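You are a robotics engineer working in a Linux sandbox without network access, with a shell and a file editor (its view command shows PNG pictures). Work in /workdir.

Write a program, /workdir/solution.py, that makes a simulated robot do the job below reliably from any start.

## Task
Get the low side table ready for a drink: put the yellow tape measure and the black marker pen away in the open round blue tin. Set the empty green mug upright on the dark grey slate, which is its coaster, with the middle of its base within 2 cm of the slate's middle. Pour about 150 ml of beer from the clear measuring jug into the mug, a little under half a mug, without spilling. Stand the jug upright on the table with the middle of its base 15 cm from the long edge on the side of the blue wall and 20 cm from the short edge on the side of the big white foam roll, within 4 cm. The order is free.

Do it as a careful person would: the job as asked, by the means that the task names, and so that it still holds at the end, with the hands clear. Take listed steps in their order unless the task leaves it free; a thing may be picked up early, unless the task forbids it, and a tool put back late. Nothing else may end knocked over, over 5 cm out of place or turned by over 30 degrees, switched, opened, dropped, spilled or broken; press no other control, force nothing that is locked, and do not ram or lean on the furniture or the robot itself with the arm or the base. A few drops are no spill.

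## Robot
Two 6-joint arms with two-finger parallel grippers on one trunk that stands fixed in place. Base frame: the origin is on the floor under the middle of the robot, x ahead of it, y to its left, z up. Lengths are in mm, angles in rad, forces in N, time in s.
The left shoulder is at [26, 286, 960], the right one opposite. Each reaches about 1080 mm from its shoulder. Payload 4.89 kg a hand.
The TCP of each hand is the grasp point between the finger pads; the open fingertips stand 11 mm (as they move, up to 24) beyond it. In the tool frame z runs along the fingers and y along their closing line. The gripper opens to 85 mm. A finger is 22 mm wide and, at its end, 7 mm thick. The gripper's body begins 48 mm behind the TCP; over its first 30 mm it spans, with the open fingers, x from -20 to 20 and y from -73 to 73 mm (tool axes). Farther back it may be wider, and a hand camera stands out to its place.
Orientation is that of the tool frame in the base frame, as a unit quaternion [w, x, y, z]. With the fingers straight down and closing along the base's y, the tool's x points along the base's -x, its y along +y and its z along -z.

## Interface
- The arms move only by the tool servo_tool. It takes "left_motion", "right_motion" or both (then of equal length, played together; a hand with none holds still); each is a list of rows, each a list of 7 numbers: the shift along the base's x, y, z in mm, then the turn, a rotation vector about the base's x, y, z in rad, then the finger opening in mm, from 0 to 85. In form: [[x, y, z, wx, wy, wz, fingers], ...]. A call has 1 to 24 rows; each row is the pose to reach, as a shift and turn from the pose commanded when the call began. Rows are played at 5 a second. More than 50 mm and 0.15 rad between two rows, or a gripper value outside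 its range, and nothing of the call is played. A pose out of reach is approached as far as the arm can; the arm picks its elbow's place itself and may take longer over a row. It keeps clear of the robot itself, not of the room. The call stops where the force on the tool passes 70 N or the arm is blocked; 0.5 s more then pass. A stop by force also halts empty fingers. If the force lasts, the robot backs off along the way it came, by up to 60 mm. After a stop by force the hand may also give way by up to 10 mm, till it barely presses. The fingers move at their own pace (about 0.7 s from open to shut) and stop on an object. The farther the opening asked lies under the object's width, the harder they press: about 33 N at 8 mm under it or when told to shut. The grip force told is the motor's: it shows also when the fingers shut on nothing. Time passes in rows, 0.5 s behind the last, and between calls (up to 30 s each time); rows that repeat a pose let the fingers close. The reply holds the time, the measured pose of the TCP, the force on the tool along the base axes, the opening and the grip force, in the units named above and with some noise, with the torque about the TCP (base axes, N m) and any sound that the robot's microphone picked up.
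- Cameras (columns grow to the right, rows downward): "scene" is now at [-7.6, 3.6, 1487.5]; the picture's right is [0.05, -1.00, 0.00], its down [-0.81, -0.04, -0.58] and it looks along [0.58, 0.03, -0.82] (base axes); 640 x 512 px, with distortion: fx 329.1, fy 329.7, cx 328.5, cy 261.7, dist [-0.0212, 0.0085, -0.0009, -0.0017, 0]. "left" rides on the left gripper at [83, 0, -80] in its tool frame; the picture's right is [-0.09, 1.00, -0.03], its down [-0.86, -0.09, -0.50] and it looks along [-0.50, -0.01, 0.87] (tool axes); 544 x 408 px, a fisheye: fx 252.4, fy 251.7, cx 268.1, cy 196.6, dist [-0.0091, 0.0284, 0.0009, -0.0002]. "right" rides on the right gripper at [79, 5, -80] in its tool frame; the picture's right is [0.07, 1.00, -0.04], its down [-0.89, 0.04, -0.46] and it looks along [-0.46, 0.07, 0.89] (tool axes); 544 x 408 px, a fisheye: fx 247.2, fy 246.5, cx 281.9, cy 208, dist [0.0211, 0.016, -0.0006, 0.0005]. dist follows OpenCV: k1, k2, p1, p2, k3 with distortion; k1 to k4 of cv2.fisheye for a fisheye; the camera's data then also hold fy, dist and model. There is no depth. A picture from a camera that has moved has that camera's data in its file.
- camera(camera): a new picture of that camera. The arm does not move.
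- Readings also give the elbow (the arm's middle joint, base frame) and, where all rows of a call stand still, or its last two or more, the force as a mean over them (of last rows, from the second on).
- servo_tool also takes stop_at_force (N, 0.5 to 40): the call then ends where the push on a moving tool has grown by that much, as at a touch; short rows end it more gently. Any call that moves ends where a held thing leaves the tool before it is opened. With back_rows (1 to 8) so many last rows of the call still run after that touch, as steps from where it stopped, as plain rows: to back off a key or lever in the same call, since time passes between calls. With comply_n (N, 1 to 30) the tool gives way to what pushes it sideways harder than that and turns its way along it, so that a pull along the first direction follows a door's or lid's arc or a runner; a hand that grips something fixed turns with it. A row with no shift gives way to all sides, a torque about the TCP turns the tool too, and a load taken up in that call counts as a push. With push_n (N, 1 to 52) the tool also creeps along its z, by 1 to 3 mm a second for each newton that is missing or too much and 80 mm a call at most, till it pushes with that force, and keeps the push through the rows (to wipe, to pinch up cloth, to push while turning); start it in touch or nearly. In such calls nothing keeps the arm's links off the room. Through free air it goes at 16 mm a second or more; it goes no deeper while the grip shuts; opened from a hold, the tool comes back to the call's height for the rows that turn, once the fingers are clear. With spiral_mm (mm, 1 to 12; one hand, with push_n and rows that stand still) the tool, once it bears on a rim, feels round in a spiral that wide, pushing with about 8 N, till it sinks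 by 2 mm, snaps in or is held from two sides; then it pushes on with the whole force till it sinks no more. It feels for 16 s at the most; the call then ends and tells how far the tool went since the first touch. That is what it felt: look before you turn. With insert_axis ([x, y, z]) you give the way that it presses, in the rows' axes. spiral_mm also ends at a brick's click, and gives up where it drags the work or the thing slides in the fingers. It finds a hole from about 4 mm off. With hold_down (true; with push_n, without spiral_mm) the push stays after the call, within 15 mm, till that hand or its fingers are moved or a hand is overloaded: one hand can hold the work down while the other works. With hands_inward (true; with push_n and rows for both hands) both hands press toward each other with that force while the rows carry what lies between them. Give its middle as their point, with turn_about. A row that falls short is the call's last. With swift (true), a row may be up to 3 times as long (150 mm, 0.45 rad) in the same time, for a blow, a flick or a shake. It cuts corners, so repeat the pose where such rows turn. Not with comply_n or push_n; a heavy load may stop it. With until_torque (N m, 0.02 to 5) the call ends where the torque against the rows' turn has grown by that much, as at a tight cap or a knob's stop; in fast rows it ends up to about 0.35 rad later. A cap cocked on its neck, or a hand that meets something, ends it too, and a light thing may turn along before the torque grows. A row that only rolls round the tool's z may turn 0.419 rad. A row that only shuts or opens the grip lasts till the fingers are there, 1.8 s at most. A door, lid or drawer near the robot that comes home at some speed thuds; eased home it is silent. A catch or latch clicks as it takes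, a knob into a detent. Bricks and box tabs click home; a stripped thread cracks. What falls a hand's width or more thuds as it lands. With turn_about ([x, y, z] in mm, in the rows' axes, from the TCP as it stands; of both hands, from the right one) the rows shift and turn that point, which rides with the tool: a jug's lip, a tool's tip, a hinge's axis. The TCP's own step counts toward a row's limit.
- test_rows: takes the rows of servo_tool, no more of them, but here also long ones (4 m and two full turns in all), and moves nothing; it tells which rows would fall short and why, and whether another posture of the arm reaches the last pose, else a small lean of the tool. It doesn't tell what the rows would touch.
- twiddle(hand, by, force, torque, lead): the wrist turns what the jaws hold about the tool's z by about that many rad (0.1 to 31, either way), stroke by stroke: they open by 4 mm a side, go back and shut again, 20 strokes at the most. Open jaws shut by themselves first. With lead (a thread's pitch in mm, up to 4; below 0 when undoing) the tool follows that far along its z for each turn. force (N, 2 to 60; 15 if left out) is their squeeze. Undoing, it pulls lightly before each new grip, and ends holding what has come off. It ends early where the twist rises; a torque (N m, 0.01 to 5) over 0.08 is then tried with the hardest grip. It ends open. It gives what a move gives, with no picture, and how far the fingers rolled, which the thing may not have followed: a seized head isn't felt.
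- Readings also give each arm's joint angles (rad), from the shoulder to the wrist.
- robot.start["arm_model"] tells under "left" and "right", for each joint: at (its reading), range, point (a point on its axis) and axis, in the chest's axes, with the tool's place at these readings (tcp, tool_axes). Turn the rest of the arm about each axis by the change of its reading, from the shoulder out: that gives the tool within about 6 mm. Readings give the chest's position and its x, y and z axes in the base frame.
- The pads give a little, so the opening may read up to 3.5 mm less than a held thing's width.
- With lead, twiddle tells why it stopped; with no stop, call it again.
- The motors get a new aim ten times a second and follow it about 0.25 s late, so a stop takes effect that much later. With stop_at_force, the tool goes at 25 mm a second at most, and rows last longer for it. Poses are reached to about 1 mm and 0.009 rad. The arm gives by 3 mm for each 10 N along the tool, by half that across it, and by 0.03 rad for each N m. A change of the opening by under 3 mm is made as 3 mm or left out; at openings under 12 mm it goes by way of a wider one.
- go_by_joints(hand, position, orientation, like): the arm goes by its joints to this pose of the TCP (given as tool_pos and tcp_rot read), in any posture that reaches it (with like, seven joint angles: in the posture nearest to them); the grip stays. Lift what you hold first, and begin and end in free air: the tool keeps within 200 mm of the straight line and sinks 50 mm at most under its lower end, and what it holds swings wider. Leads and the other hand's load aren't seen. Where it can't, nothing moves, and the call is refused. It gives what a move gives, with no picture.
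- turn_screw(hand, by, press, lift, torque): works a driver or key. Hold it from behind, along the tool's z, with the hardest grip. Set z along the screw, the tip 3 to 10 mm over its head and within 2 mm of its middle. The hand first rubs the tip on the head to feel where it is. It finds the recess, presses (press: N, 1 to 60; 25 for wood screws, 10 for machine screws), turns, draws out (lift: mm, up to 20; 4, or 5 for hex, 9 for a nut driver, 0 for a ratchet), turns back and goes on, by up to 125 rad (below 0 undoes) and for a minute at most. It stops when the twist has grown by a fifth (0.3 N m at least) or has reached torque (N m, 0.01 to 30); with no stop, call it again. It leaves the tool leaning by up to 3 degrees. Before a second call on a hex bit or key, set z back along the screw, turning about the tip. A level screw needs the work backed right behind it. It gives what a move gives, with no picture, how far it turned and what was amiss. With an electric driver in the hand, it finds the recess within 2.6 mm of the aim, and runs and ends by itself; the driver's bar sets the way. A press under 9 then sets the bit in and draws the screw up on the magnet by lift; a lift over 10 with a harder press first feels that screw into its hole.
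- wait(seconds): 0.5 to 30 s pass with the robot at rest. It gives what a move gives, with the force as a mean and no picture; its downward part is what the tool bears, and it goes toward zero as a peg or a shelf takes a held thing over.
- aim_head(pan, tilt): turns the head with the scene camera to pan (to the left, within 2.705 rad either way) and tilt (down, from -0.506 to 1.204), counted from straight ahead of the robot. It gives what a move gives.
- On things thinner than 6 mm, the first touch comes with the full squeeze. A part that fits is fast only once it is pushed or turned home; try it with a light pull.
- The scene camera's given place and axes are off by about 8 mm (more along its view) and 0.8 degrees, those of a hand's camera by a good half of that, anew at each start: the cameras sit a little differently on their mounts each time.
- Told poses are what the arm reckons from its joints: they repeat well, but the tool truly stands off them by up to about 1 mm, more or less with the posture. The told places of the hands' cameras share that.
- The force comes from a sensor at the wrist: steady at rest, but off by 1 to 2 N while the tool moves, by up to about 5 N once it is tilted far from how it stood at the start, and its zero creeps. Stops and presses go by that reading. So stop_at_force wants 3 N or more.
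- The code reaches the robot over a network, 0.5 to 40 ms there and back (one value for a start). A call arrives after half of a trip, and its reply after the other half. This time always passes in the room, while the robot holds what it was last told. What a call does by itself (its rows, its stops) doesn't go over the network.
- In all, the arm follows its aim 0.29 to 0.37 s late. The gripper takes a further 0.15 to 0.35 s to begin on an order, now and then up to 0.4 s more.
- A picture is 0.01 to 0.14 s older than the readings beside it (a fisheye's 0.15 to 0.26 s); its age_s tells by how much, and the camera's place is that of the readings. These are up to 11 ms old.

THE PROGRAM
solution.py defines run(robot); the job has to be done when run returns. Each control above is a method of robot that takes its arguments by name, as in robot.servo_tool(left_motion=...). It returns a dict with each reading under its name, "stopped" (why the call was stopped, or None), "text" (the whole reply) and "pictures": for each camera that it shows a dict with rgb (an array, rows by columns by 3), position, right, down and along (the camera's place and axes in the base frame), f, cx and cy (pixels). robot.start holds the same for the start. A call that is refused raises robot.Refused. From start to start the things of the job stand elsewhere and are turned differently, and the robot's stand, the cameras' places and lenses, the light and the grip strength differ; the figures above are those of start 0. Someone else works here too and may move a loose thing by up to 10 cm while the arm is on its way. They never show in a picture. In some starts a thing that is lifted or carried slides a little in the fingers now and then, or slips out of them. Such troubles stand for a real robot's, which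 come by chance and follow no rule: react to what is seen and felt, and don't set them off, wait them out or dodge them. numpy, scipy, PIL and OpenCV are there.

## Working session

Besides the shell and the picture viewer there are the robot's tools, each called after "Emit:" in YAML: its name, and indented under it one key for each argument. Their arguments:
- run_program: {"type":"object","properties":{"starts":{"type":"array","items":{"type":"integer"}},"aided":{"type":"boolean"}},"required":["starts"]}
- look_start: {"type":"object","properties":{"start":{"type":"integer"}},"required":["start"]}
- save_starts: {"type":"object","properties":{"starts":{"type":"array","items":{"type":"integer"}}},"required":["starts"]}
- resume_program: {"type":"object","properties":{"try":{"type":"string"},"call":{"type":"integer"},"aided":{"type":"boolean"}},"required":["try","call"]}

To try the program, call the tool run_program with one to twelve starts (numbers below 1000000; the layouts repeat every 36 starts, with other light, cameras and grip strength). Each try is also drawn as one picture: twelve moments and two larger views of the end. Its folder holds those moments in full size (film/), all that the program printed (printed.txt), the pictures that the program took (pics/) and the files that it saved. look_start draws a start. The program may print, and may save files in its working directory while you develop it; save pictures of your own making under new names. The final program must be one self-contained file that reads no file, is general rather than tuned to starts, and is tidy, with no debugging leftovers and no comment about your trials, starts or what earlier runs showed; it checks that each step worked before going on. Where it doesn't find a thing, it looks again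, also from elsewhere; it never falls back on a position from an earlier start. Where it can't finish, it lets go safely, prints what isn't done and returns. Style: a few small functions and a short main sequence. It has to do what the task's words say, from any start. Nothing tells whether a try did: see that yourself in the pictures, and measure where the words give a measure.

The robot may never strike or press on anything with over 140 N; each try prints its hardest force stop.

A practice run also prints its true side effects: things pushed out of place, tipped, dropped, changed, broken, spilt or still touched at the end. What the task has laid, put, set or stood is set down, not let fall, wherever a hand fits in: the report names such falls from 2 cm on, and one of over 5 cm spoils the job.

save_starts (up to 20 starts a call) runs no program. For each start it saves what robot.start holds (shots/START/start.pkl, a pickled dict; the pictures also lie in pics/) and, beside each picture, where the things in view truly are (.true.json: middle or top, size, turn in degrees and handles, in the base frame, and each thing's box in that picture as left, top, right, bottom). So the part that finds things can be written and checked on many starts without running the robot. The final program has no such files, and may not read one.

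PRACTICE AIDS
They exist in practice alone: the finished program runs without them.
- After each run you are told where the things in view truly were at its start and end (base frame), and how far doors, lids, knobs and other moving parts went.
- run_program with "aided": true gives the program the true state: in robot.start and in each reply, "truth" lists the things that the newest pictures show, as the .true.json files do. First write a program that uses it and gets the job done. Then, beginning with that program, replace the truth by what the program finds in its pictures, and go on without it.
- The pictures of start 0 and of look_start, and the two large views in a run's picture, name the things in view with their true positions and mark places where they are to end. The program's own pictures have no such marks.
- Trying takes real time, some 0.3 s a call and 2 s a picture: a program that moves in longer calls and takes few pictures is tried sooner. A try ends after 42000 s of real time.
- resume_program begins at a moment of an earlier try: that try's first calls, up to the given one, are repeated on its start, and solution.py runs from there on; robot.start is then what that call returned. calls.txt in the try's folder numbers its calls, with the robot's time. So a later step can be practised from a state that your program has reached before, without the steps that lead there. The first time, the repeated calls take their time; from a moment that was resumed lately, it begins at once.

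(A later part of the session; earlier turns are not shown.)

View /workdir/m.png

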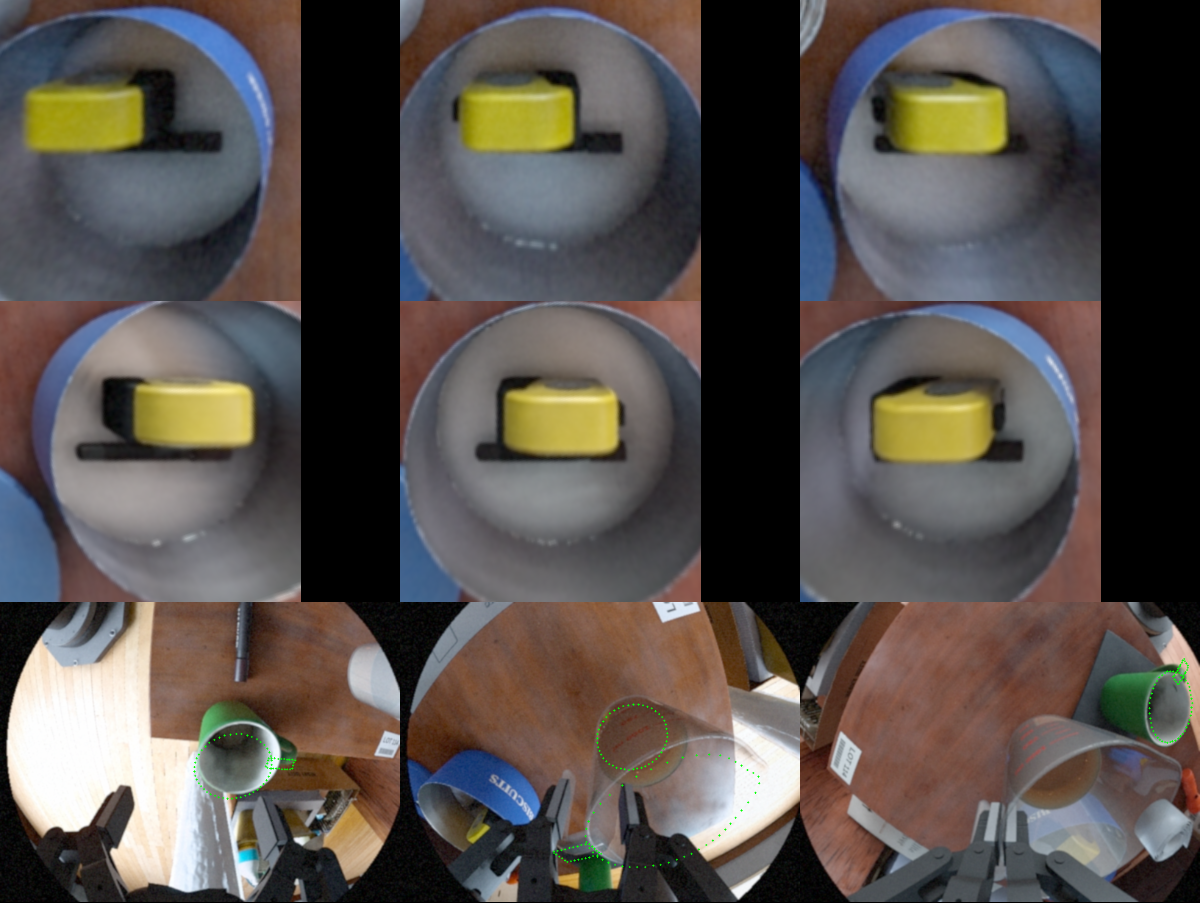

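```bash
cd /workdir && wc -l parts/*.py && cat parts/geo.py parts/view.py
```

```text
  137 parts/arm.py
   73 parts/find.py
  128 parts/geo.py
  165 parts/handle.py
   98 parts/job.py
  112 parts/look.py
   96 parts/pour.py
  113 parts/shapes.py
   68 parts/view.py
  990 total
"""Readies the side table for a drink: mug onto its coaster, pen and tape into the tin, beer poured, jug stood aside.

Poses are 4 x 4 matrices in the base frame, lengths are in mm, and flat outlines are arrays of x + iy.
"""
from collections import namedtuple
from itertools import combinations, product

import cv2
import numpy as np
from scipy.optimize import brentq, least_squares
from scipy.spatial import KDTree
from scipy.spatial.transform import Rotation

inv, norm, rad = np.linalg.inv, np.linalg.norm, np.radians

SERVING = 150           # ml
JUG_PLACE = 150, 200    # from the table's far edge (blue wall) and right edge (foam roll)
GAPS = 20, 12, 6        # room to leave around other things, best first
OVERHEAD = 215          # height over the table at which a hand passes over everything
STREAM_DEPTH = 10.8     # how far the beer stands over the jug's lip when a pour is cut off
CARRY_HEIGHTS = 32, 138, 190
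TURN_STEP = np.pi / 6


class Trouble(Exception):
    """A step did not work."""


# ---------------------------------------------------------------- geometry

def shift(x=0.0, y=0.0, z=0.0):
    pose = np.eye(4)
    pose[:3, 3] = x, y, z
    return pose


def turn(x=0.0, y=0.0, z=0.0):
    pose = np.eye(4)
    pose[:3, :3] = cv2.Rodrigues(np.array([x, y, z], float))[0]
    return pose


def rotvec(pose):
    return Rotation.from_matrix(pose[:3, :3]).as_rotvec()


def spot(pose):
    return pose[:3, 3]


def heading(pose):
    return np.arctan2(pose[1, 0], pose[0, 0])


def stand(point, yaw=0.0):
    return shift(*point) @ turn(z=yaw)


def hold(point, yaw=0.0, lean=0.0):
    """Tool pose with the fingers down and closing across yaw; a lean tips them toward yaw."""
    return stand(point, yaw) @ turn(y=np.pi - lean)


def apply(pose, points):
    return np.asarray(points, float) @ pose[:3, :3].T + pose[:3, 3]


def apart(a, b):
    """Level distance between two poses."""
    return norm(spot(a)[:2] - spot(b)[:2])


def raised(pose, ground, height):
    """The pose, lifted to at least that height over the ground."""
    return shift(z=max(0, spot(ground)[2] + height - spot(pose)[2])) @ pose


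def ease(count):
    """So many steps up to 1, beginning and ending slowly."""
    return (1 - np.cos(np.pi * np.arange(1, count + 1) / count)) / 2


def line(a, b, pace=1.0, long_way=False):
    """Eased poses from a to b, turning about the vertical the short or the long way round."""
    quat = Rotation.from_matrix((b @ inv(a))[:3, :3]).as_quat()
    twist = np.angle(complex(quat[3], quat[2]) ** 2)
    swing = rotvec(turn(z=-twist) @ b @ inv(a))
    twist -= long_way * np.copysign(2 * np.pi, twist)
    way = spot(b) - spot(a)
    count = int(max(norm(way) / 30, (abs(twist) + norm(swing)) / 0.088) / pace) + 1
    return [stand(spot(a) + t * way, t * twist) @ turn(*t * swing) @ shift(*-spot(a)) @ a for t in ease(count)]


def circle(radius):
    return radius * np.exp(2j * np.pi * np.arange(96) / 96)


def box(length, width):
    corners = np.array([1, -1, -1, 1, 1]) * length / 2 + np.array([1j, 1j, -1j, -1j, 1j]) * width / 2
    sides = zip(corners, corners[1:])
    return np.concatenate([np.linspace(a, b, int(abs(b - a) / 2) + 1, endpoint=False) for a, b in sides])


def at_height(outline, height):
    return np.c_[outline.real, outline.imag, np.full(len(outline), height)]


def walls(*parts):
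    """Points on upright walls, each given as outline, bottom and top."""
    return np.array([(p.real, p.imag, z) for outline, bottom, top in parts
                     for p in outline[::2] for z in range(top, bottom - 1, -8)])


def hand_parts(width):
    """Corners of the convex parts of a gripper, in the tool frame."""
    inner, tip = width / 2, 24.5 - 13 * (width / 85) ** 3
    pad = [(12, inner - 1, tip), (12, inner + 9, tip), (12, inner - 1, tip - 38), (14, inner + 17, tip - 38)]
    link = [(20, inner - 2, tip - 38), (16, inner + 30, tip - 42), (16, 68 + width / 14, -63),
            (20, 4, -68), (20, 60, -78)]
    body = [(20, 30, -48), (38, 40, -78)]
    mirrored = [[(i * x, j * y, z) for x, y, z in part for i in (-1, 1)] for part in (pad, link) for j in (-1, 1)]
    return mirrored + [[(i * x, j * y, z) for x, y, z in body for i in (-1, 1) for j in (-1, 1)]]


def hand_points(width):
    """Points all over a gripper and its camera, in the tool frame."""
    parts = hand_parts(width) + [list(product((40, 108), (-28, 28), (-70, -110)))]
    return np.concatenate([np.linspace(a, b, 4) for part in parts for a, b in combinations(part, 2)])

# ---------------------------------------------------------------- pictures

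class View:
    """A fisheye picture, with the camera's pose and the pixels that the own hand leaves free."""

    def __init__(self, picture, tool, width, mount=np.eye(4)):
        self.rgb = cv2.GaussianBlur(np.asarray(picture["rgb"], np.float32), (0, 0), 0.7)
        self.pose = shift(*picture["position"])
        self.pose[:3, :3] = np.array([picture["right"], picture["down"], picture["along"]]).T
        self.pose = self.pose @ mount
        self.lens = np.array([[picture["f"], 0, picture["cx"]], [0, picture["fy"], picture["cy"]], [0, 0, 1]])
        self.dist = np.array(picture["dist"], float)
        rows, columns = np.indices(self.rgb.shape[:2])
        self.free = np.float32(np.hypot(columns - picture["cx"], rows - picture["cy"]) < 0.475 * rows.shape[1])
        for part in hand_parts(width):
            cv2.fillConvexPoly(self.free, cv2.convexHull(np.int32(self.pixels(apply(tool, part)))), 0)
        self.free = cv2.erode(self.free, np.ones((7, 7)))

    def pixels(self, points):
        local = apply(inv(self.pose), points)
        across = np.hypot(local[..., 0], local[..., 1]) + 1e-9
        angle = np.arctan2(across, local[..., 2])
        scale = angle * np.polyval([*self.dist[::-1], 1], angle ** 2) / across
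        return local[..., :2] * scale[..., None] * self.lens.diagonal()[:2] + self.lens[:2, 2]

    def rays(self, pixels):
        """Unit rays in the camera's own axes."""
        flat = cv2.fisheye.undistortPoints(np.array(pixels, float).reshape(-1, 1, 2), self.lens, self.dist)[:, 0]
        rays = np.c_[flat, np.ones(len(flat))]
        return rays / norm(rays, axis=1)[:, None]

    def sample(self, points):
        """Colours at a two-dimensional array of points, and how far each is in view."""
        pixels = np.float32(self.pixels(points))
        return tuple(cv2.remap(image, pixels, None, cv2.INTER_LINEAR) for image in (self.rgb, self.free))


def calibrate(views):
    """The correction of a camera's mount that makes the rays to matching features meet."""
    sift, contrast = cv2.SIFT_create(contrastThreshold=0.02), cv2.createCLAHE(3.0, (4, 4))
    images = [contrast.apply(np.uint8(16 * np.sqrt(0.99 * view.rgb.mean(2)))) for view in views]
    features = [sift.detectAndCompute(image, np.uint8(view.free)) for image, view in zip(images, views)]
    pairs = []
    for (a, (keys_a, marks_a)), (b, (keys_b, marks_b)) in combinations(zip(views, features), 2):
        matches = [first for first, second in cv2.BFMatcher().knnMatch(marks_a, marks_b, k=2)
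                   if first.distance < 0.75 * second.distance]
        if matches:
            pairs.append((a.pose, a.rays([keys_a[m.queryIdx].pt for m in matches]),
                          b.pose, b.rays([keys_b[m.trainIdx].pt for m in matches])))

    def mount(x):
        return shift(*4 * x[:3]) @ turn(*0.008 * x[3:])

    def misses(x):
        result = [0.3 * x]
        for a, rays_a, b, rays_b in pairs:
            a, b = a @ mount(x), b @ mount(x)
            rays_a, rays_b, base = rays_a @ a[:3, :3].T, rays_b @ b[:3, :3].T, spot(b) - spot(a)
            across_a, across_b = np.cross(base, rays_a), np.cross(base, rays_b)
            result.append(250 * (across_a * rays_b).sum(1) / np.hypot(norm(across_a, axis=1), norm(across_b, axis=1)))
        return np.concatenate(result)

    x = np.zeros(6)
    for pixels in (3, 1, 0.4):
        x = least_squares(misses, x, loss="cauchy", f_scale=pixels).x
    return mount(x)
```

```bash
cd /workdir && cat parts/find.py parts/arm.py
```

```text
def edges(rgb, step=1):
    """The doubled direction of the edge at each pixel, as a complex number that is small where there is none."""
    dy, dx = np.gradient(cv2.GaussianBlur(np.sqrt(rgb), (0, 0), 0.8), axis=(0, 1))
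    return ((dy - 1j * dx) ** 2).sum(2) / ((dx * dx + dy * dy).sum(2) + 0.025 * step)


def plan_view(views, frame, cells, step, colour):
    """A colour's share, or else the edges, on a plane, averaged over the views."""
    y, x = (np.indices((2 * cells + 1,) * 2) - cells) * step
    points, total, seen = apply(frame, np.dstack([x, y, 0 * x])), 0j, 0.1 * len(views)
    for view in views:
        rgb, free = view.sample(points)
        free = cv2.erode(free, np.ones((5, 5)))
        field = np.clip(colour(*cv2.split(rgb + 4)), 0, 1) if colour else edges(rgb, step)
        total, seen = total + free * field, seen + free
    return cv2.GaussianBlur(np.float32(np.dstack([total.real / seen, total.imag / seen])), (0, 0), 1.0)


def search(views, cues, around, span, swing, step):
    """Score and pose of the best match of the cues within span mm and swing rad of a pose."""
    radius = int(max(np.abs(points).max() for _, points, _, _ in cues) / step) + 2
    cells, turns = int(span / step), int(swing * radius / 2)
    yaws, scores = np.linspace(-swing, swing, 2 * turns + 1), 0
    for height, points, colour, weight in cues:
        field = plan_view(views, around @ shift(z=height), cells + radius, step, colour)
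        layers = []
        for turned in np.outer(np.exp(1j * yaws), points):
            along = np.roll(turned, 1) - np.roll(turned, -1)
            template = np.zeros((2 * radius + 1,) * 2, np.complex64)
            np.add.at(template, tuple(np.int32(np.round([turned.imag / step, turned.real / step])) + radius),
                      weight / len(points) * (1 if colour else along / along.conj()))
            layers.append(cv2.matchTemplate(field, np.dstack([template.real, template.imag]), cv2.TM_CCORR))
        scores = scores + np.array(layers)
    i, y, x = np.unravel_index(scores.argmax(), scores.shape)
    return scores.max(), around @ stand([(x - cells) * step, (y - cells) * step, 0], yaws[i])


def best(matches):
    return max(matches, key=lambda match: match[0])


def refine(views, cues, pose, nudges, step, swing):
    """Like a short search, but also off the plane: follows the nudges as long as the match gets clearly better."""
    def nearby(around):
        return search(views, cues, around, 3 * step, swing, step)

    score, pose = nearby(pose)
    for _ in range(12):
        better, nudged = best(nearby(pose @ way) for nudge in nudges for way in (nudge, inv(nudge)))
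        if better < score + 0.004:
            break
        score, pose = better, nudged
    return score, pose


def matcher(view, marks):
    """A function that scores many poses of a held vessel by how its marks fit a picture."""
    redness, lines = np.log(view.rgb + 4) @ [1, -1, 0], edges(view.rgb)
    red = np.clip(12 * (redness - cv2.GaussianBlur(redness, (0, 0), 4)), 0, 1)
    maps = np.float32(np.dstack([lines.real, lines.imag, red]) * view.free[..., None])

    def scores(poses, blur):
        total, blurred = 0, cv2.GaussianBlur(maps, (0, 0), blur)
        for points, printed, weight in marks:
            pixels = np.float32(view.pixels(points @ poses[:, :3, :3].swapaxes(1, 2) + poses[:, None, :3, 3]))
            real, imaginary, ink = cv2.split(cv2.remap(blurred, pixels, None, cv2.INTER_LINEAR))
            along = 2 * np.angle(np.gradient(pixels @ [1, 1j], axis=1))
            total = total + weight * (ink if printed else real * np.cos(along) + imaginary * np.sin(along)).mean(1)
        return total

    return scores


# ---------------------------------------------------------------- arms

WRIST, WRIST_REACH = shift(z=-242), 926


class Chain:
    """The joints of one arm."""

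    def __init__(self, start, hand):
        model, axes, chest = start["arm_model"][hand], np.array(start["chest axes"]), start["chest position"]
        self.used = np.ptp(model["range"], axis=1) > 0
        self.zero, self.range = np.array(model["at"])[self.used], np.array(model["range"])[self.used]
        self.points = np.array(model["point"])[self.used] @ axes + chest
        self.axes = np.array(model["axis"])[self.used] @ axes
        self.tool = shift(*np.array(model["tcp"]) @ axes + chest)
        self.tool[:3, :3] = (np.array(model["tool_axes"]) @ axes).T

    def forward(self, angles):
        pose, points, axes = np.eye(4), [], []
        for point, axis, angle in zip(self.points, self.axes, angles - self.zero):
            points.append(apply(pose, point))
            axes.append(pose[:3, :3] @ axis)
            pose = pose @ shift(*point) @ turn(*axis * angle) @ shift(*-point)
        return pose @ self.tool, np.array(points), np.array(axes)

    def solve(self, goal, angles):
        """Joint angles near the given ones that reach goal and the joints' places, or None."""
        for _ in range(12):
            tool, points, axes = self.forward(angles)
            error = np.r_[(spot(goal) - spot(tool)) / 300, rotvec(goal @ inv(tool))]
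            if norm(error) < 0.004:
                return angles, points
            jacobian = np.r_[np.cross(axes, spot(tool) - points).T / 300, axes.T]
            angles = angles + jacobian.T @ np.linalg.solve(jacobian @ jacobian.T + 1e-3 * np.eye(6), error)
        return None


class Arm:
    """One arm with its gripper and its camera."""

    def __init__(self, robot, hand):
        self.robot, self.hand, self.side = robot, hand, 1 if hand == "left" else -1
        self.chain = Chain(robot.start, hand)
        self.base, self.rest = shift(*self.chain.points[0]), hold([320, 400 * self.side, 960], -0.5 * self.side)
        self.opening, self.mount = 85, np.eye(4)
        self.table = self.load = self.grip = None
        self.read(robot.start)

    def read(self, reply):
        self.pose = shift(*reply[self.hand + "_tool_pos"])
        self.pose[:3, :3] = Rotation.from_quat(np.roll(reply[self.hand + "_tcp_rot"], -1)).as_matrix()
        self.width = reply[self.hand + "_gripper_width"]
        self.angles = np.array(reply[self.hand + "_joint angles"])[self.chain.used]
        return reply

    def spans(self, poses):
        return all(norm(spot(pose @ WRIST) - spot(self.base)) < WRIST_REACH for pose in poses)

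    def allows(self, angles, joints, spare):
        """Whether a posture keeps from the joints' limits and the furniture around the table, with 0 to 1 to spare."""
        to_limits = np.minimum(angles - self.chain.range[:, 0], self.chain.range[:, 1] - angles)
        wrist_bend = abs(np.sin(angles[4]))
        if to_limits.min() < 0.02 + 0.05 * spare or to_limits[2] < 0.28 * spare or wrist_bend < 0.2 + 0.15 * spare:
            return False
        if self.table is None:
            return True
        x, y, z = apply(inv(self.table), joints[3:]).T
        return np.min([np.max([520 + y, z - 525, -365 - x], 0), np.maximum(480 - y, -200 - x), 325 - x]) > 35 * spare

    def follow(self, poses, angles, spare):
        for pose in poses:
            solved = self.chain.solve(pose, angles)
            if solved is None or not self.allows(*solved, spare if pose is poses[-1] else 0.6 * spare):
                return None
            angles = solved[0]
        return angles

    def route(self, stops, grip=np.eye(4), pace=3.0, after=None, spare=1.0):
        """Tool poses that lead what is held at grip through the stops, and the last joint angles, or None."""
        poses, angles = ([after[0][-1]], after[1]) if after else ([self.pose], self.angles)
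        if not self.spans(stop @ grip for stop in stops):
            return None
        for stop in stops:
            for long_way in (False, True):
                leg = [pose @ grip for pose in line(poses[-1] @ inv(grip), stop, pace, long_way)]
                reached = self.follow(leg, angles, spare)
                if reached is not None:
                    break
            else:
                return None
            poses, angles = poses + leg, reached
        return poses[1:], angles

    def play(self, poses, **options):
        """Plays tool poses; returns why they were stopped, which is trouble unless an option asks for it."""
        stopped = None
        while len(poses) and not stopped:
            rows = [[*spot(to) - spot(self.pose), *rotvec(to @ inv(self.pose)), self.opening] for to in poses[:24]]
            motion = {self.hand + "_motion": np.array(rows).tolist()}
            poses, stopped = poses[24:], self.read(self.robot.servo_tool(**motion, **options))["stopped"]
        if self.load and self.width < self.load.shape.width / 4:
            lost, self.load = self.load, None
            raise Trouble("the %s has left the fingers" % lost.name)
        if stopped and not options:
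            raise Trouble(stopped)
        return stopped

    def move(self, *stops, pace=1.0, **options):
        route = self.route(stops, pace=pace, spare=0.3)
        if route is None:
            raise Trouble("the %s arm cannot get there" % self.hand)
        return self.play(route[0], **options)

    def overhead(self, pose):
        """Stops that take the empty hand over everything on the table to a pose."""
        if self.table is None:
            return [pose]
        return [raised(self.pose, self.table, OVERHEAD), raised(pose, self.table, OVERHEAD), pose]

    def travel(self, pose):
        self.opening = 85
        self.move(*self.overhead(pose))
        return self

    def fingers(self, opening):
        self.opening = opening
        self.play([self.pose] * 4)

    def shoot(self, settle=True):
        if settle:
            self.read(self.robot.wait(seconds=0.5))
        return self.robot.camera(camera=self.hand)["pictures"][self.hand], self.pose, self.width

    def look(self, settle=True):
        return View(*self.shoot(settle), self.mount)
```

```bash
cd /workdir && cat parts/shapes.py parts/look.py
```

```text
# ---------------------------------------------------------------- the things

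def wood(r, g, b):
    return np.minimum(2.5 * np.log(r / g), 3 - g / 50)


def dark(r, g, b):
    return 2 - np.log(r) / 2.7


def grey(r, g, b):
    return np.minimum(1.2 - 2.5 * np.log(np.maximum(r, b) / g), 3 - g / 50)


def yellow(r, g, b):
    return np.minimum(3 * np.log(np.minimum(r, g) / b) - 1.3, 3 - 10 * np.abs(np.log(r / g) - 0.15))


def green(r, g, b):
    return 5 * np.log(g / np.maximum(r, b)) - 0.5


def blue(r, g, b):
    return 3 * np.log(b / np.maximum(r, g)) - 0.6


def middle_grips(height, back=0):
    """Grips that point at a height over a thing's middle, with the TCP that far back from it."""
    return [hold([0, 0, height + 6 * abs(lean)], yaw, lean) @ shift(z=-back)
            for lean in (0, -0.3, 0.3, -0.5, -0.7) for yaw in (0, np.pi)]


def rim_grips(radius, height, slope, places, ways=(90, -90), leans=(0, -0.25, 0.25, -0.5, 0.5)):
    return [turn(z=rad(place)) @ shift(radius, 0, height) @ turn(y=slope) @ hold([0, 0, 0], rad(way), lean)
            for lean in leans for place in places for way in ways]


def bore(height):
    """The jug's inner radius."""
    return 47.3 + 0.075 * height


def jug_wall(heights, angles, outside=0):
    """Points on the jug's wall, a row for each height."""
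    angle, height = np.meshgrid(angles, heights)
    radius = bore(height) + outside
    return np.dstack([radius * np.cos(angle), radius * np.sin(angle), height])


# A cue is a height, an outline, the colour along it (or EDGE) and a weight. A match has to score at least `least`,
# and turns beyond `swing` repeat the shape. `width` is what the fingers hold, `opening` how far they open for it.
Shape = namedtuple("Shape", "cues least swing walls grips width opening", defaults=((), 0, 0))
EDGE = None
TABLE_TOP, SLATE_TOP, TIN_FLOOR = (562, 730), (170, 120, 9), 3.5
TAPE_TOP = [[(x, y, 72) for y in range(-19, 20)] for x in range(-25, 26, 5)]
JUG_RIM = -circle(59.3 + 12.5 * np.exp(-(np.angle(circle(1)) / 0.3) ** 2))
JUG_LIP = shift(-71, 0, 145)
# The rows of the jug's red scale: height, and first and last degree from the handle.
JUG_SCALE = (120.5, -111, -65), (107, -111, -100), (93.5, -111, -75), (79, -111, -100), (64, -111, -75), (32, -89, -75)

SLATE = Shape([(9, box(170, 120), EDGE, 1), (9, box(150, 100), grey, 0.5)],
              0.7, np.pi / 2, walls((box(170, 120), 0, 0)))
TIN = Shape([(85, circle(97), EDGE, 1), (45, circle(92), blue, 0.3), (45, circle(30), blue, -0.3)],
            0.45, 0, walls((circle(97), 0, 85)))
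PEN = Shape([(8, box(120, 16), EDGE, 1), (8, box(110, 8), grey, 0.6), (8, box(134, 26), grey, -0.4),
             (8, box(110, 8), dark, 0.6), (8, box(140, 34), dark, -0.6)],
            0.8, np.pi / 2, walls((box(120, 16), 0, 16)), middle_grips(25.5), 15, 40)
TAPE = Shape([(55, box(78, 38), EDGE, 0.5), (10, box(50, 30), yellow, 0.4), (38, box(70, 32), yellow, 0.4),
              (64, box(44, 30), yellow, 0.4)],
             0.8, np.pi / 2, walls((box(80, 38), 0, 74)), middle_grips(37, 12), 38, 53)
TAPE_FLAT = Shape([(30, box(78, 74), EDGE, 0.5), (8, box(58, 54), yellow, 0.6), (30, box(58, 54), yellow, 0.6)],
                  0.8, np.pi / 2, walls((box(80, 74), 0, 38)), middle_grips(22), 74, 85)
MUG = Shape([(95, circle(37.5), EDGE, 1), (35, circle(32), green, 0.3), (76, box(18, 6) + 54, green, 0.4),
             (76, box(18, 50) + 56, green, -0.4), (76, box(34, 13) + 57, EDGE, 0.4)],
            0.7, np.pi, walls((circle(39), 0, 95), (box(38, 12) + 58, 15, 85)),
            rim_grips(37, 84, 0, (180, 135, -135, 90, -90, 45, -45)), 5, 34)
JUG = Shape([(145, JUG_RIM, EDGE, 1), (138, box(34, 21) + 78, EDGE, 0.2), (1, circle(49), EDGE, 0.3)],
            0.5, np.pi,
            walls((circle(52), 0, 56), (circle(57), 60, 120), (JUG_RIM, 125, 145), (box(40, 20) + 82, 30, 140)),
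            rim_grips(57.5, 131, 0.075, (-32, 32, -65, 65, -100, 100, -130, 130)), 4, 36)
POURING_GRIPS = rim_grips(57.5, 131, 0.075, [-32], [90], [0])

# What a hand sees of a vessel that it holds: points, whether they are red print or else an edge, and a weight.
MUG_MARKS = [(at_height(circle(37.5), 95), False, 1)]
JUG_MARKS = [(at_height(JUG_RIM, 145), False, 1), (jug_wall([1], rad(np.arange(-150, -25, 6)), 1.6)[0], False, 0.3),
             (np.hstack([jug_wall([z], rad(np.arange(*ends, 2.5)), 2) for z, *ends in JUG_SCALE])[0], True, 0.6)]


class Thing:
    """A thing of the job, with one shape for each face that it may rest on."""

    def __init__(self, name, *shapes):
        self.name, self.shapes, self.shape, self.pose = name, shapes, shapes[0], None
        self.alarms = {}

    def is_news(self, alarm):
        """Whether to heed an alarm: not if it was raised here before and a closer look found the thing in place."""
        before, self.alarms[alarm] = self.alarms.get(alarm), self.pose
        return before is None or apart(before, self.pose) > 6


class Room:
    """The arms, and all that they have found out."""

    def __init__(self, robot):
        self.arms = self.left, self.right = Arm(robot, "left"), Arm(robot, "right")
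        self.things = self.slate, self.tin, self.mug, self.jug, self.pen, self.tape = (
            Thing("slate", SLATE), Thing("tin", TIN), Thing("mug", MUG), Thing("jug", JUG),
            Thing("marker pen", PEN), Thing("tape measure", TAPE, TAPE_FLAT))
        self.table = self.clutter = self.beer_to_keep = None
        self.surveys, self.blocked = 0, []


# ---------------------------------------------------------------- looking

def make_way(room, working=None):
    for arm in room.arms:
        if arm is not working and apart(arm.pose, arm.rest) > 10:
            arm.travel(arm.rest)


def find_table(views):
    cues = [(0, box(*TABLE_TOP), EDGE, 1)]
    score, table = best(search(views, cues, shift(750, 0, height), 300, 0.3, 6) for height in range(360, 540, 20))
    for step in (3, 1.5):
        score, table = refine(views, cues, table, [shift(z=step)], step, 0.01 * step)
    if score < 0.3:
        raise Trouble("the table is not to be seen")
    return table


def find_clutter(views, room):
    """Points on the other things: where no view shows bare wood."""
    y, x = (np.argwhere(plan_view(views, room.table @ shift(z=30), 44, 8, wood)[..., 0] < 0.08).T - 44) * 8
    feet = np.c_[x, y, 0 * x][(np.abs(x) < TABLE_TOP[0] / 2 - 30) & (np.abs(y) < TABLE_TOP[1] / 2 - 30)]
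    feet = apply(room.table, feet)
    for thing in room.things:
        if thing.pose is not None:
            feet = feet[norm(feet - spot(thing.pose), axis=1) > norm(thing.shape.walls[:, :2], axis=1).max() + 25]
    return np.concatenate([feet + [0, 0, z] for z in range(0, 90, 12)])


def grounded(room, thing, pose):
    """The pose at the height of what bears the thing there."""
    height, tin, slate = 0, room.tin.pose, room.slate.pose
    if thing.shape.grips and tin is not None and apart(pose, tin) < 90:
        height = TIN_FLOOR
    elif thing.shape.grips and slate is not None and (2 * np.abs(spot(inv(slate) @ pose)) < SLATE_TOP)[:2].all():
        height = SLATE_TOP[2]
    return stand([*spot(pose)[:2], spot(room.table)[2] + height], heading(pose))


def locate(views, room, thing, around, span):
    """Sets the thing's pose to the best match within span, or to None."""
    matches = []
    for shape in thing.shapes:
        _, pose = search(views, shape.cues, around, span, shape.swing, 3)
        matches.append((*search(views, shape.cues, grounded(room, thing, pose), 8, shape.swing, 1), shape))
    score, pose, thing.shape = best(matches)
    thing.pose = pose if score > thing.shape.least else None
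    return score


def survey(room):
    """Both hands look over the table from several sides, each time from other places."""
    views, aside = [], shift(*np.array([-40, -90, 30]) * np.sin(2 * room.surveys))
    room.surveys += 1
    for arm in room.arms:
        make_way(room, arm)
        shots, side = [], arm.side
        for pose in (hold([520, 200 * side, 880], -0.3 * side), hold([620, 180 * side, 760], 1.1 * side, -0.5),
                     hold([780, 100 * side, 850]), hold([700, -40 * side, 780], -1.2 * side, -0.1)):
            if arm.route(arm.overhead(aside @ pose)):
                shots.append(arm.travel(aside @ pose).shoot())
        arm.mount = calibrate([View(*shot) for shot in shots])
        views += [View(*shot, arm.mount) for shot in shots]
    room.table = room.left.table = room.right.table = find_table(views)
    for thing in room.things:
        locate(views, room, thing, room.table, 370)
    room.clutter = find_clutter(views, room)


def lookouts(room, thing, distance):
    """An arm, and three poses side by side from which it sees a thing from above."""
    arms = sorted(room.arms, key=lambda arm: apart(arm.base, thing.pose) + 0.4 * apart(arm.pose, thing.pose))
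    top = spot(thing.pose) + [0, 0, max(thing.shape.walls[:, 2].max(), 30)]
    for lean, arm, yaw in product((0, 0.25, 0.5, 0.7), arms, (0, 0.5, -0.5, 1.1, -1.1)):
        stops = [hold(top, yaw, lean) @ shift(0.16 * distance - 70, y * arm.side, -distance) for y in (120, 0, -120)]
        if arm.route(arm.overhead(stops[0]) + stops):
            return arm, stops
    raise Trouble("no hand can look at the %s" % thing.name)


def close_views(room, thing, distance=220):
    arm, stops = lookouts(room, thing, distance)
    make_way(room, arm)
    return [arm.travel(stop).look() for stop in stops]


def inspect(room, *things):
    """Finds things from close by; one that is not near its last place is sought all over the table."""
    for thing in things:
        for seek in (thing.pose is None, True):
            if seek:
                survey(room)
            if thing.pose is not None:
                locate(close_views(room, thing), room, thing, thing.pose, 130)
            if thing.pose is not None:
                break
    for thing in things:
        if thing.pose is None:
            raise Trouble("the %s is not to be seen" % thing.name)


def confirm(view, thing, slack=4):
    """Makes sure that a thing's outline, or else the whole thing, still matches best where it was found."""
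    for cues in (thing.shape.cues[:1], thing.shape.cues):
        here, _ = search([view], cues, thing.pose, slack, min(thing.shape.swing, 0.1), 2)
        anywhere, _ = search([view], cues, thing.pose, 120, thing.shape.swing, 2)
        if here > max(0.86 * anywhere, 0.22):
            return
    if thing.is_news("moved"):
        raise Trouble("the %s has been moved" % thing.name)
```

```bash
cd /workdir && cat parts/handle.py
```

```text
# ---------------------------------------------------------------- handling

def obstacles(room, moved):
    others = [thing for thing in room.things if thing is not moved and thing.pose is not None]
    return KDTree(np.concatenate([apply(thing.pose, thing.shape.walls) for thing in others] + [room.clutter]))


def is_clear(tree, poses, points, gap):
    return all(np.isinf(tree.query(apply(pose, points), distance_upper_bound=gap)[0]).all() for pose in poses)


def ways(room, start, goal):
    """Lists of stops from over start to over goal, the lowest and shortest first; a detour's corner is for turning."""
    corners = [room.table @ shift(x, y) for x in (-220, -140, -60) for y in (-290, -200, -110)]
    corners = [start, goal] + sorted(corners, key=lambda corner: apart(start, corner) + apart(corner, goal))
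    for height in CARRY_HEIGHTS:
        ends = [raised(end, room.table, height) for end in (start, goal)]
        yield ends
        for corner in corners:
            turning = [shift(*spot(raised(corner, room.table, height)) - spot(end)) @ end for end in ends]
            yield [ends[0], *turning, ends[1]]


def plan_carry(room, arm, thing, grip, held, goals, beyond, gap, spare=1.0):
    """The first goal that suits a thing held at the end of a route, the lift and a clear way to it, or None."""
    tree, start = obstacles(room, thing), held[0][-1] @ inv(grip)
    points = np.r_[apply(inv(grip), thing.shape.walls), hand_points(thing.shape.width + 12)]
    for goal in goals:
        ends = [goal @ pose @ grip for pose in (np.eye(4), *beyond)]
        fits = arm.spans(ends) and is_clear(tree, ends, points, gap * spare)
        if not (fits and arm.route(ends, after=held, spare=spare)):
            continue
        for first, *stops in ways(room, start, goal):
            fits = is_clear(tree, [stop @ grip for stop in stops], points, 16 * spare)
            lift = fits and arm.route([first], grip, 0.4, held, spare)
            way = lift and arm.route(stops, grip, 0.6, lift, spare)
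            if way and is_clear(tree, way[0], points, 16 * spare) and arm.route(ends, after=way, spare=spare):
                return goal, lift[0], way[0]
    return None


def plan_grip(room, thing, goals, arms, grips, beyond=()):
    """The arm and the grip with the most room that can take a thing to one of the goals, or None."""
    tree, hand = obstacles(room, thing), hand_points(thing.shape.opening)
    for gap, arm, grip in product(GAPS + (0,), arms, grips):
        held = is_clear(tree, [thing.pose @ grip], hand, gap) and arm.route(arm.overhead(thing.pose @ grip))
        if held and plan_carry(room, arm, thing, grip, held, goals, beyond, max(gap, GAPS[-1])):
            return arm, grip
    return None


def pick(room, thing, arm, grip):
    """Grips a thing, making sure on the way down that it is still there."""
    pose = thing.pose @ grip
    make_way(room, arm)
    confirm(arm.travel(raised(shift(z=70) @ pose, room.table, 130)).look(), thing)
    arm.fingers(thing.shape.opening)
    arm.move(pose, pace=0.4, stop_at_force=6)
    if norm(spot(arm.pose) - spot(pose)) > 7:
        raise Trouble("the fingers met something over the %s" % thing.name)
    confirm(arm.look(), thing, slack=14 if thing is room.tape else 4)
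    arm.fingers(0)
    if not thing.shape.width / 3 < arm.width < thing.shape.width + 8:
        arm.fingers(thing.shape.opening)
        raise Trouble("the fingers missed the %s" % thing.name)
    arm.load, arm.grip = thing, inv(thing.pose) @ arm.pose


def slid(grip, *ranges):
    """The grip after every slide made of the given shifts and turns in degrees, along and about the tool's axes."""
    return np.array([grip @ shift(*slide[:3]) @ turn(*rad(slide[3:])) for slide in product(*ranges)])


def has_slipped(arm):
    """Whether the load hangs near the fingertips: the tape then looks too narrow, a vessel fits better lower down."""
    shape, view = arm.load.shape, arm.look(settle=False)
    if shape is TAPE:
        rgb, _ = view.sample(apply(arm.pose @ inv(arm.grip), TAPE_TOP))
        return (yellow(*cv2.split(rgb + 4)) > 0).mean(1).max() < 0.8
    scores = matcher(view, JUG_MARKS if shape is JUG else MUG_MARKS)
    held, slipped = (slid(arm.grip, range(-6, 7, 3), (-2, 0, 2), depths, [0], np.linspace(-4.5, 4.5, 7), [0])
                     for depths in (range(-14, 5, 2), range(-36, -19, 2)))
    return scores(arm.pose @ inv(slipped), 2).max() > 1.15 * scores(arm.pose @ inv(held), 2).max()


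def play_watching(room, arm, lift, way):
    """Carries the load, with a look at it after each stretch; one that has slipped is to stay where it is."""
    thing = arm.load
    for stretch in filter(None, (lift, way[:4], way[4:10], way[10:])):
        arm.play(stretch)
        if has_slipped(arm) and thing.is_news("slipped"):
            thing.pose = grounded(room, thing, arm.pose @ inv(arm.grip))
            raise Trouble("the %s has slipped in the fingers" % thing.name)


def carry(room, arm, goals, beyond=(), watch=True):
    """Takes the load to over the first goal that suits, and returns that goal."""
    for gap in GAPS:
        plan = plan_carry(room, arm, arm.load, arm.grip, ([arm.pose], arm.angles), goals, beyond, gap, 0.85)
        if plan:
            goal, lift, way = plan
            if watch and any(arm.load.shape is shape for shape in (TAPE, MUG, JUG)):
                play_watching(room, arm, lift, way)
            else:
                arm.play(lift)
                arm.play(way)
            return goal
    raise Trouble("there is no way to carry the %s" % arm.load.name)


def set_down(room, arm, goal):
    """Lowers the load until it is borne, and only then opens the fingers."""
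    thing = arm.load
    borne = arm.move(shift(z=-12) @ goal @ arm.grip, pace=0.3, stop_at_force=4)
    if not borne or spot(arm.pose @ inv(arm.grip))[2] > spot(goal)[2] + 38:
        room.blocked.append(goal)
        raise Trouble("the %s did not come down at its place" % thing.name)
    thing.pose, arm.load = grounded(room, thing, goal), None
    arm.fingers(min(thing.shape.width + 14, 85))
    arm.move(shift(z=45) @ arm.pose, pace=0.4)
    arm.move(raised(arm.pose, room.table, OVERHEAD))


def transfer(room, thing, goals, support=None):
    """Picks a thing up and sets it down at the first of the goals that suits; returns False if no hand can."""
    arms = sorted(room.arms, key=lambda arm: max(apart(arm.base, thing.pose), apart(arm.base, goals[0])))
    plan = plan_grip(room, thing, goals, arms, thing.shape.grips)
    if plan is None:
        return False
    arm, grip = plan
    pick(room, thing, arm, grip)
    goal = carry(room, arm, goals)
    if support:
        confirm(arm.look(), support)
    set_down(room, arm, goal)
    return True


def move_nearer(room, thing):
    if not transfer(room, thing, [place for place in free_places(room) if apart(place, thing.pose) > 40]):
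        raise Trouble("no hand can take the %s" % thing.name)


def turns(place, yaw, most=6):
    """Upright poses at a place, turned more and more from yaw."""
    return [stand(spot(place), yaw + i * TURN_STEP) for i in sorted(range(-most, most + 1), key=abs)]


def free_places(room):
    """Poses on the table that are easy to reach."""
    places = [room.table @ shift(x, y) for y in (-200, -120, -270, 0, 120) for x in (-60, -150, 30)]
    return [pose for place in places for pose in turns(place, -0.8)]


def let_go(room):
    """Sets down whatever is still held, and lifts the hands."""
    for arm in room.arms:
        if arm.load:
            places = [place for place in [arm.load.pose] + free_places(room)
                      if all(apart(place, other) > 40 for other in room.blocked)]
            set_down(room, arm, carry(room, arm, places, watch=False))
        if room.table is not None:
            arm.move(raised(arm.pose, room.table, OVERHEAD), pace=0.5)
```

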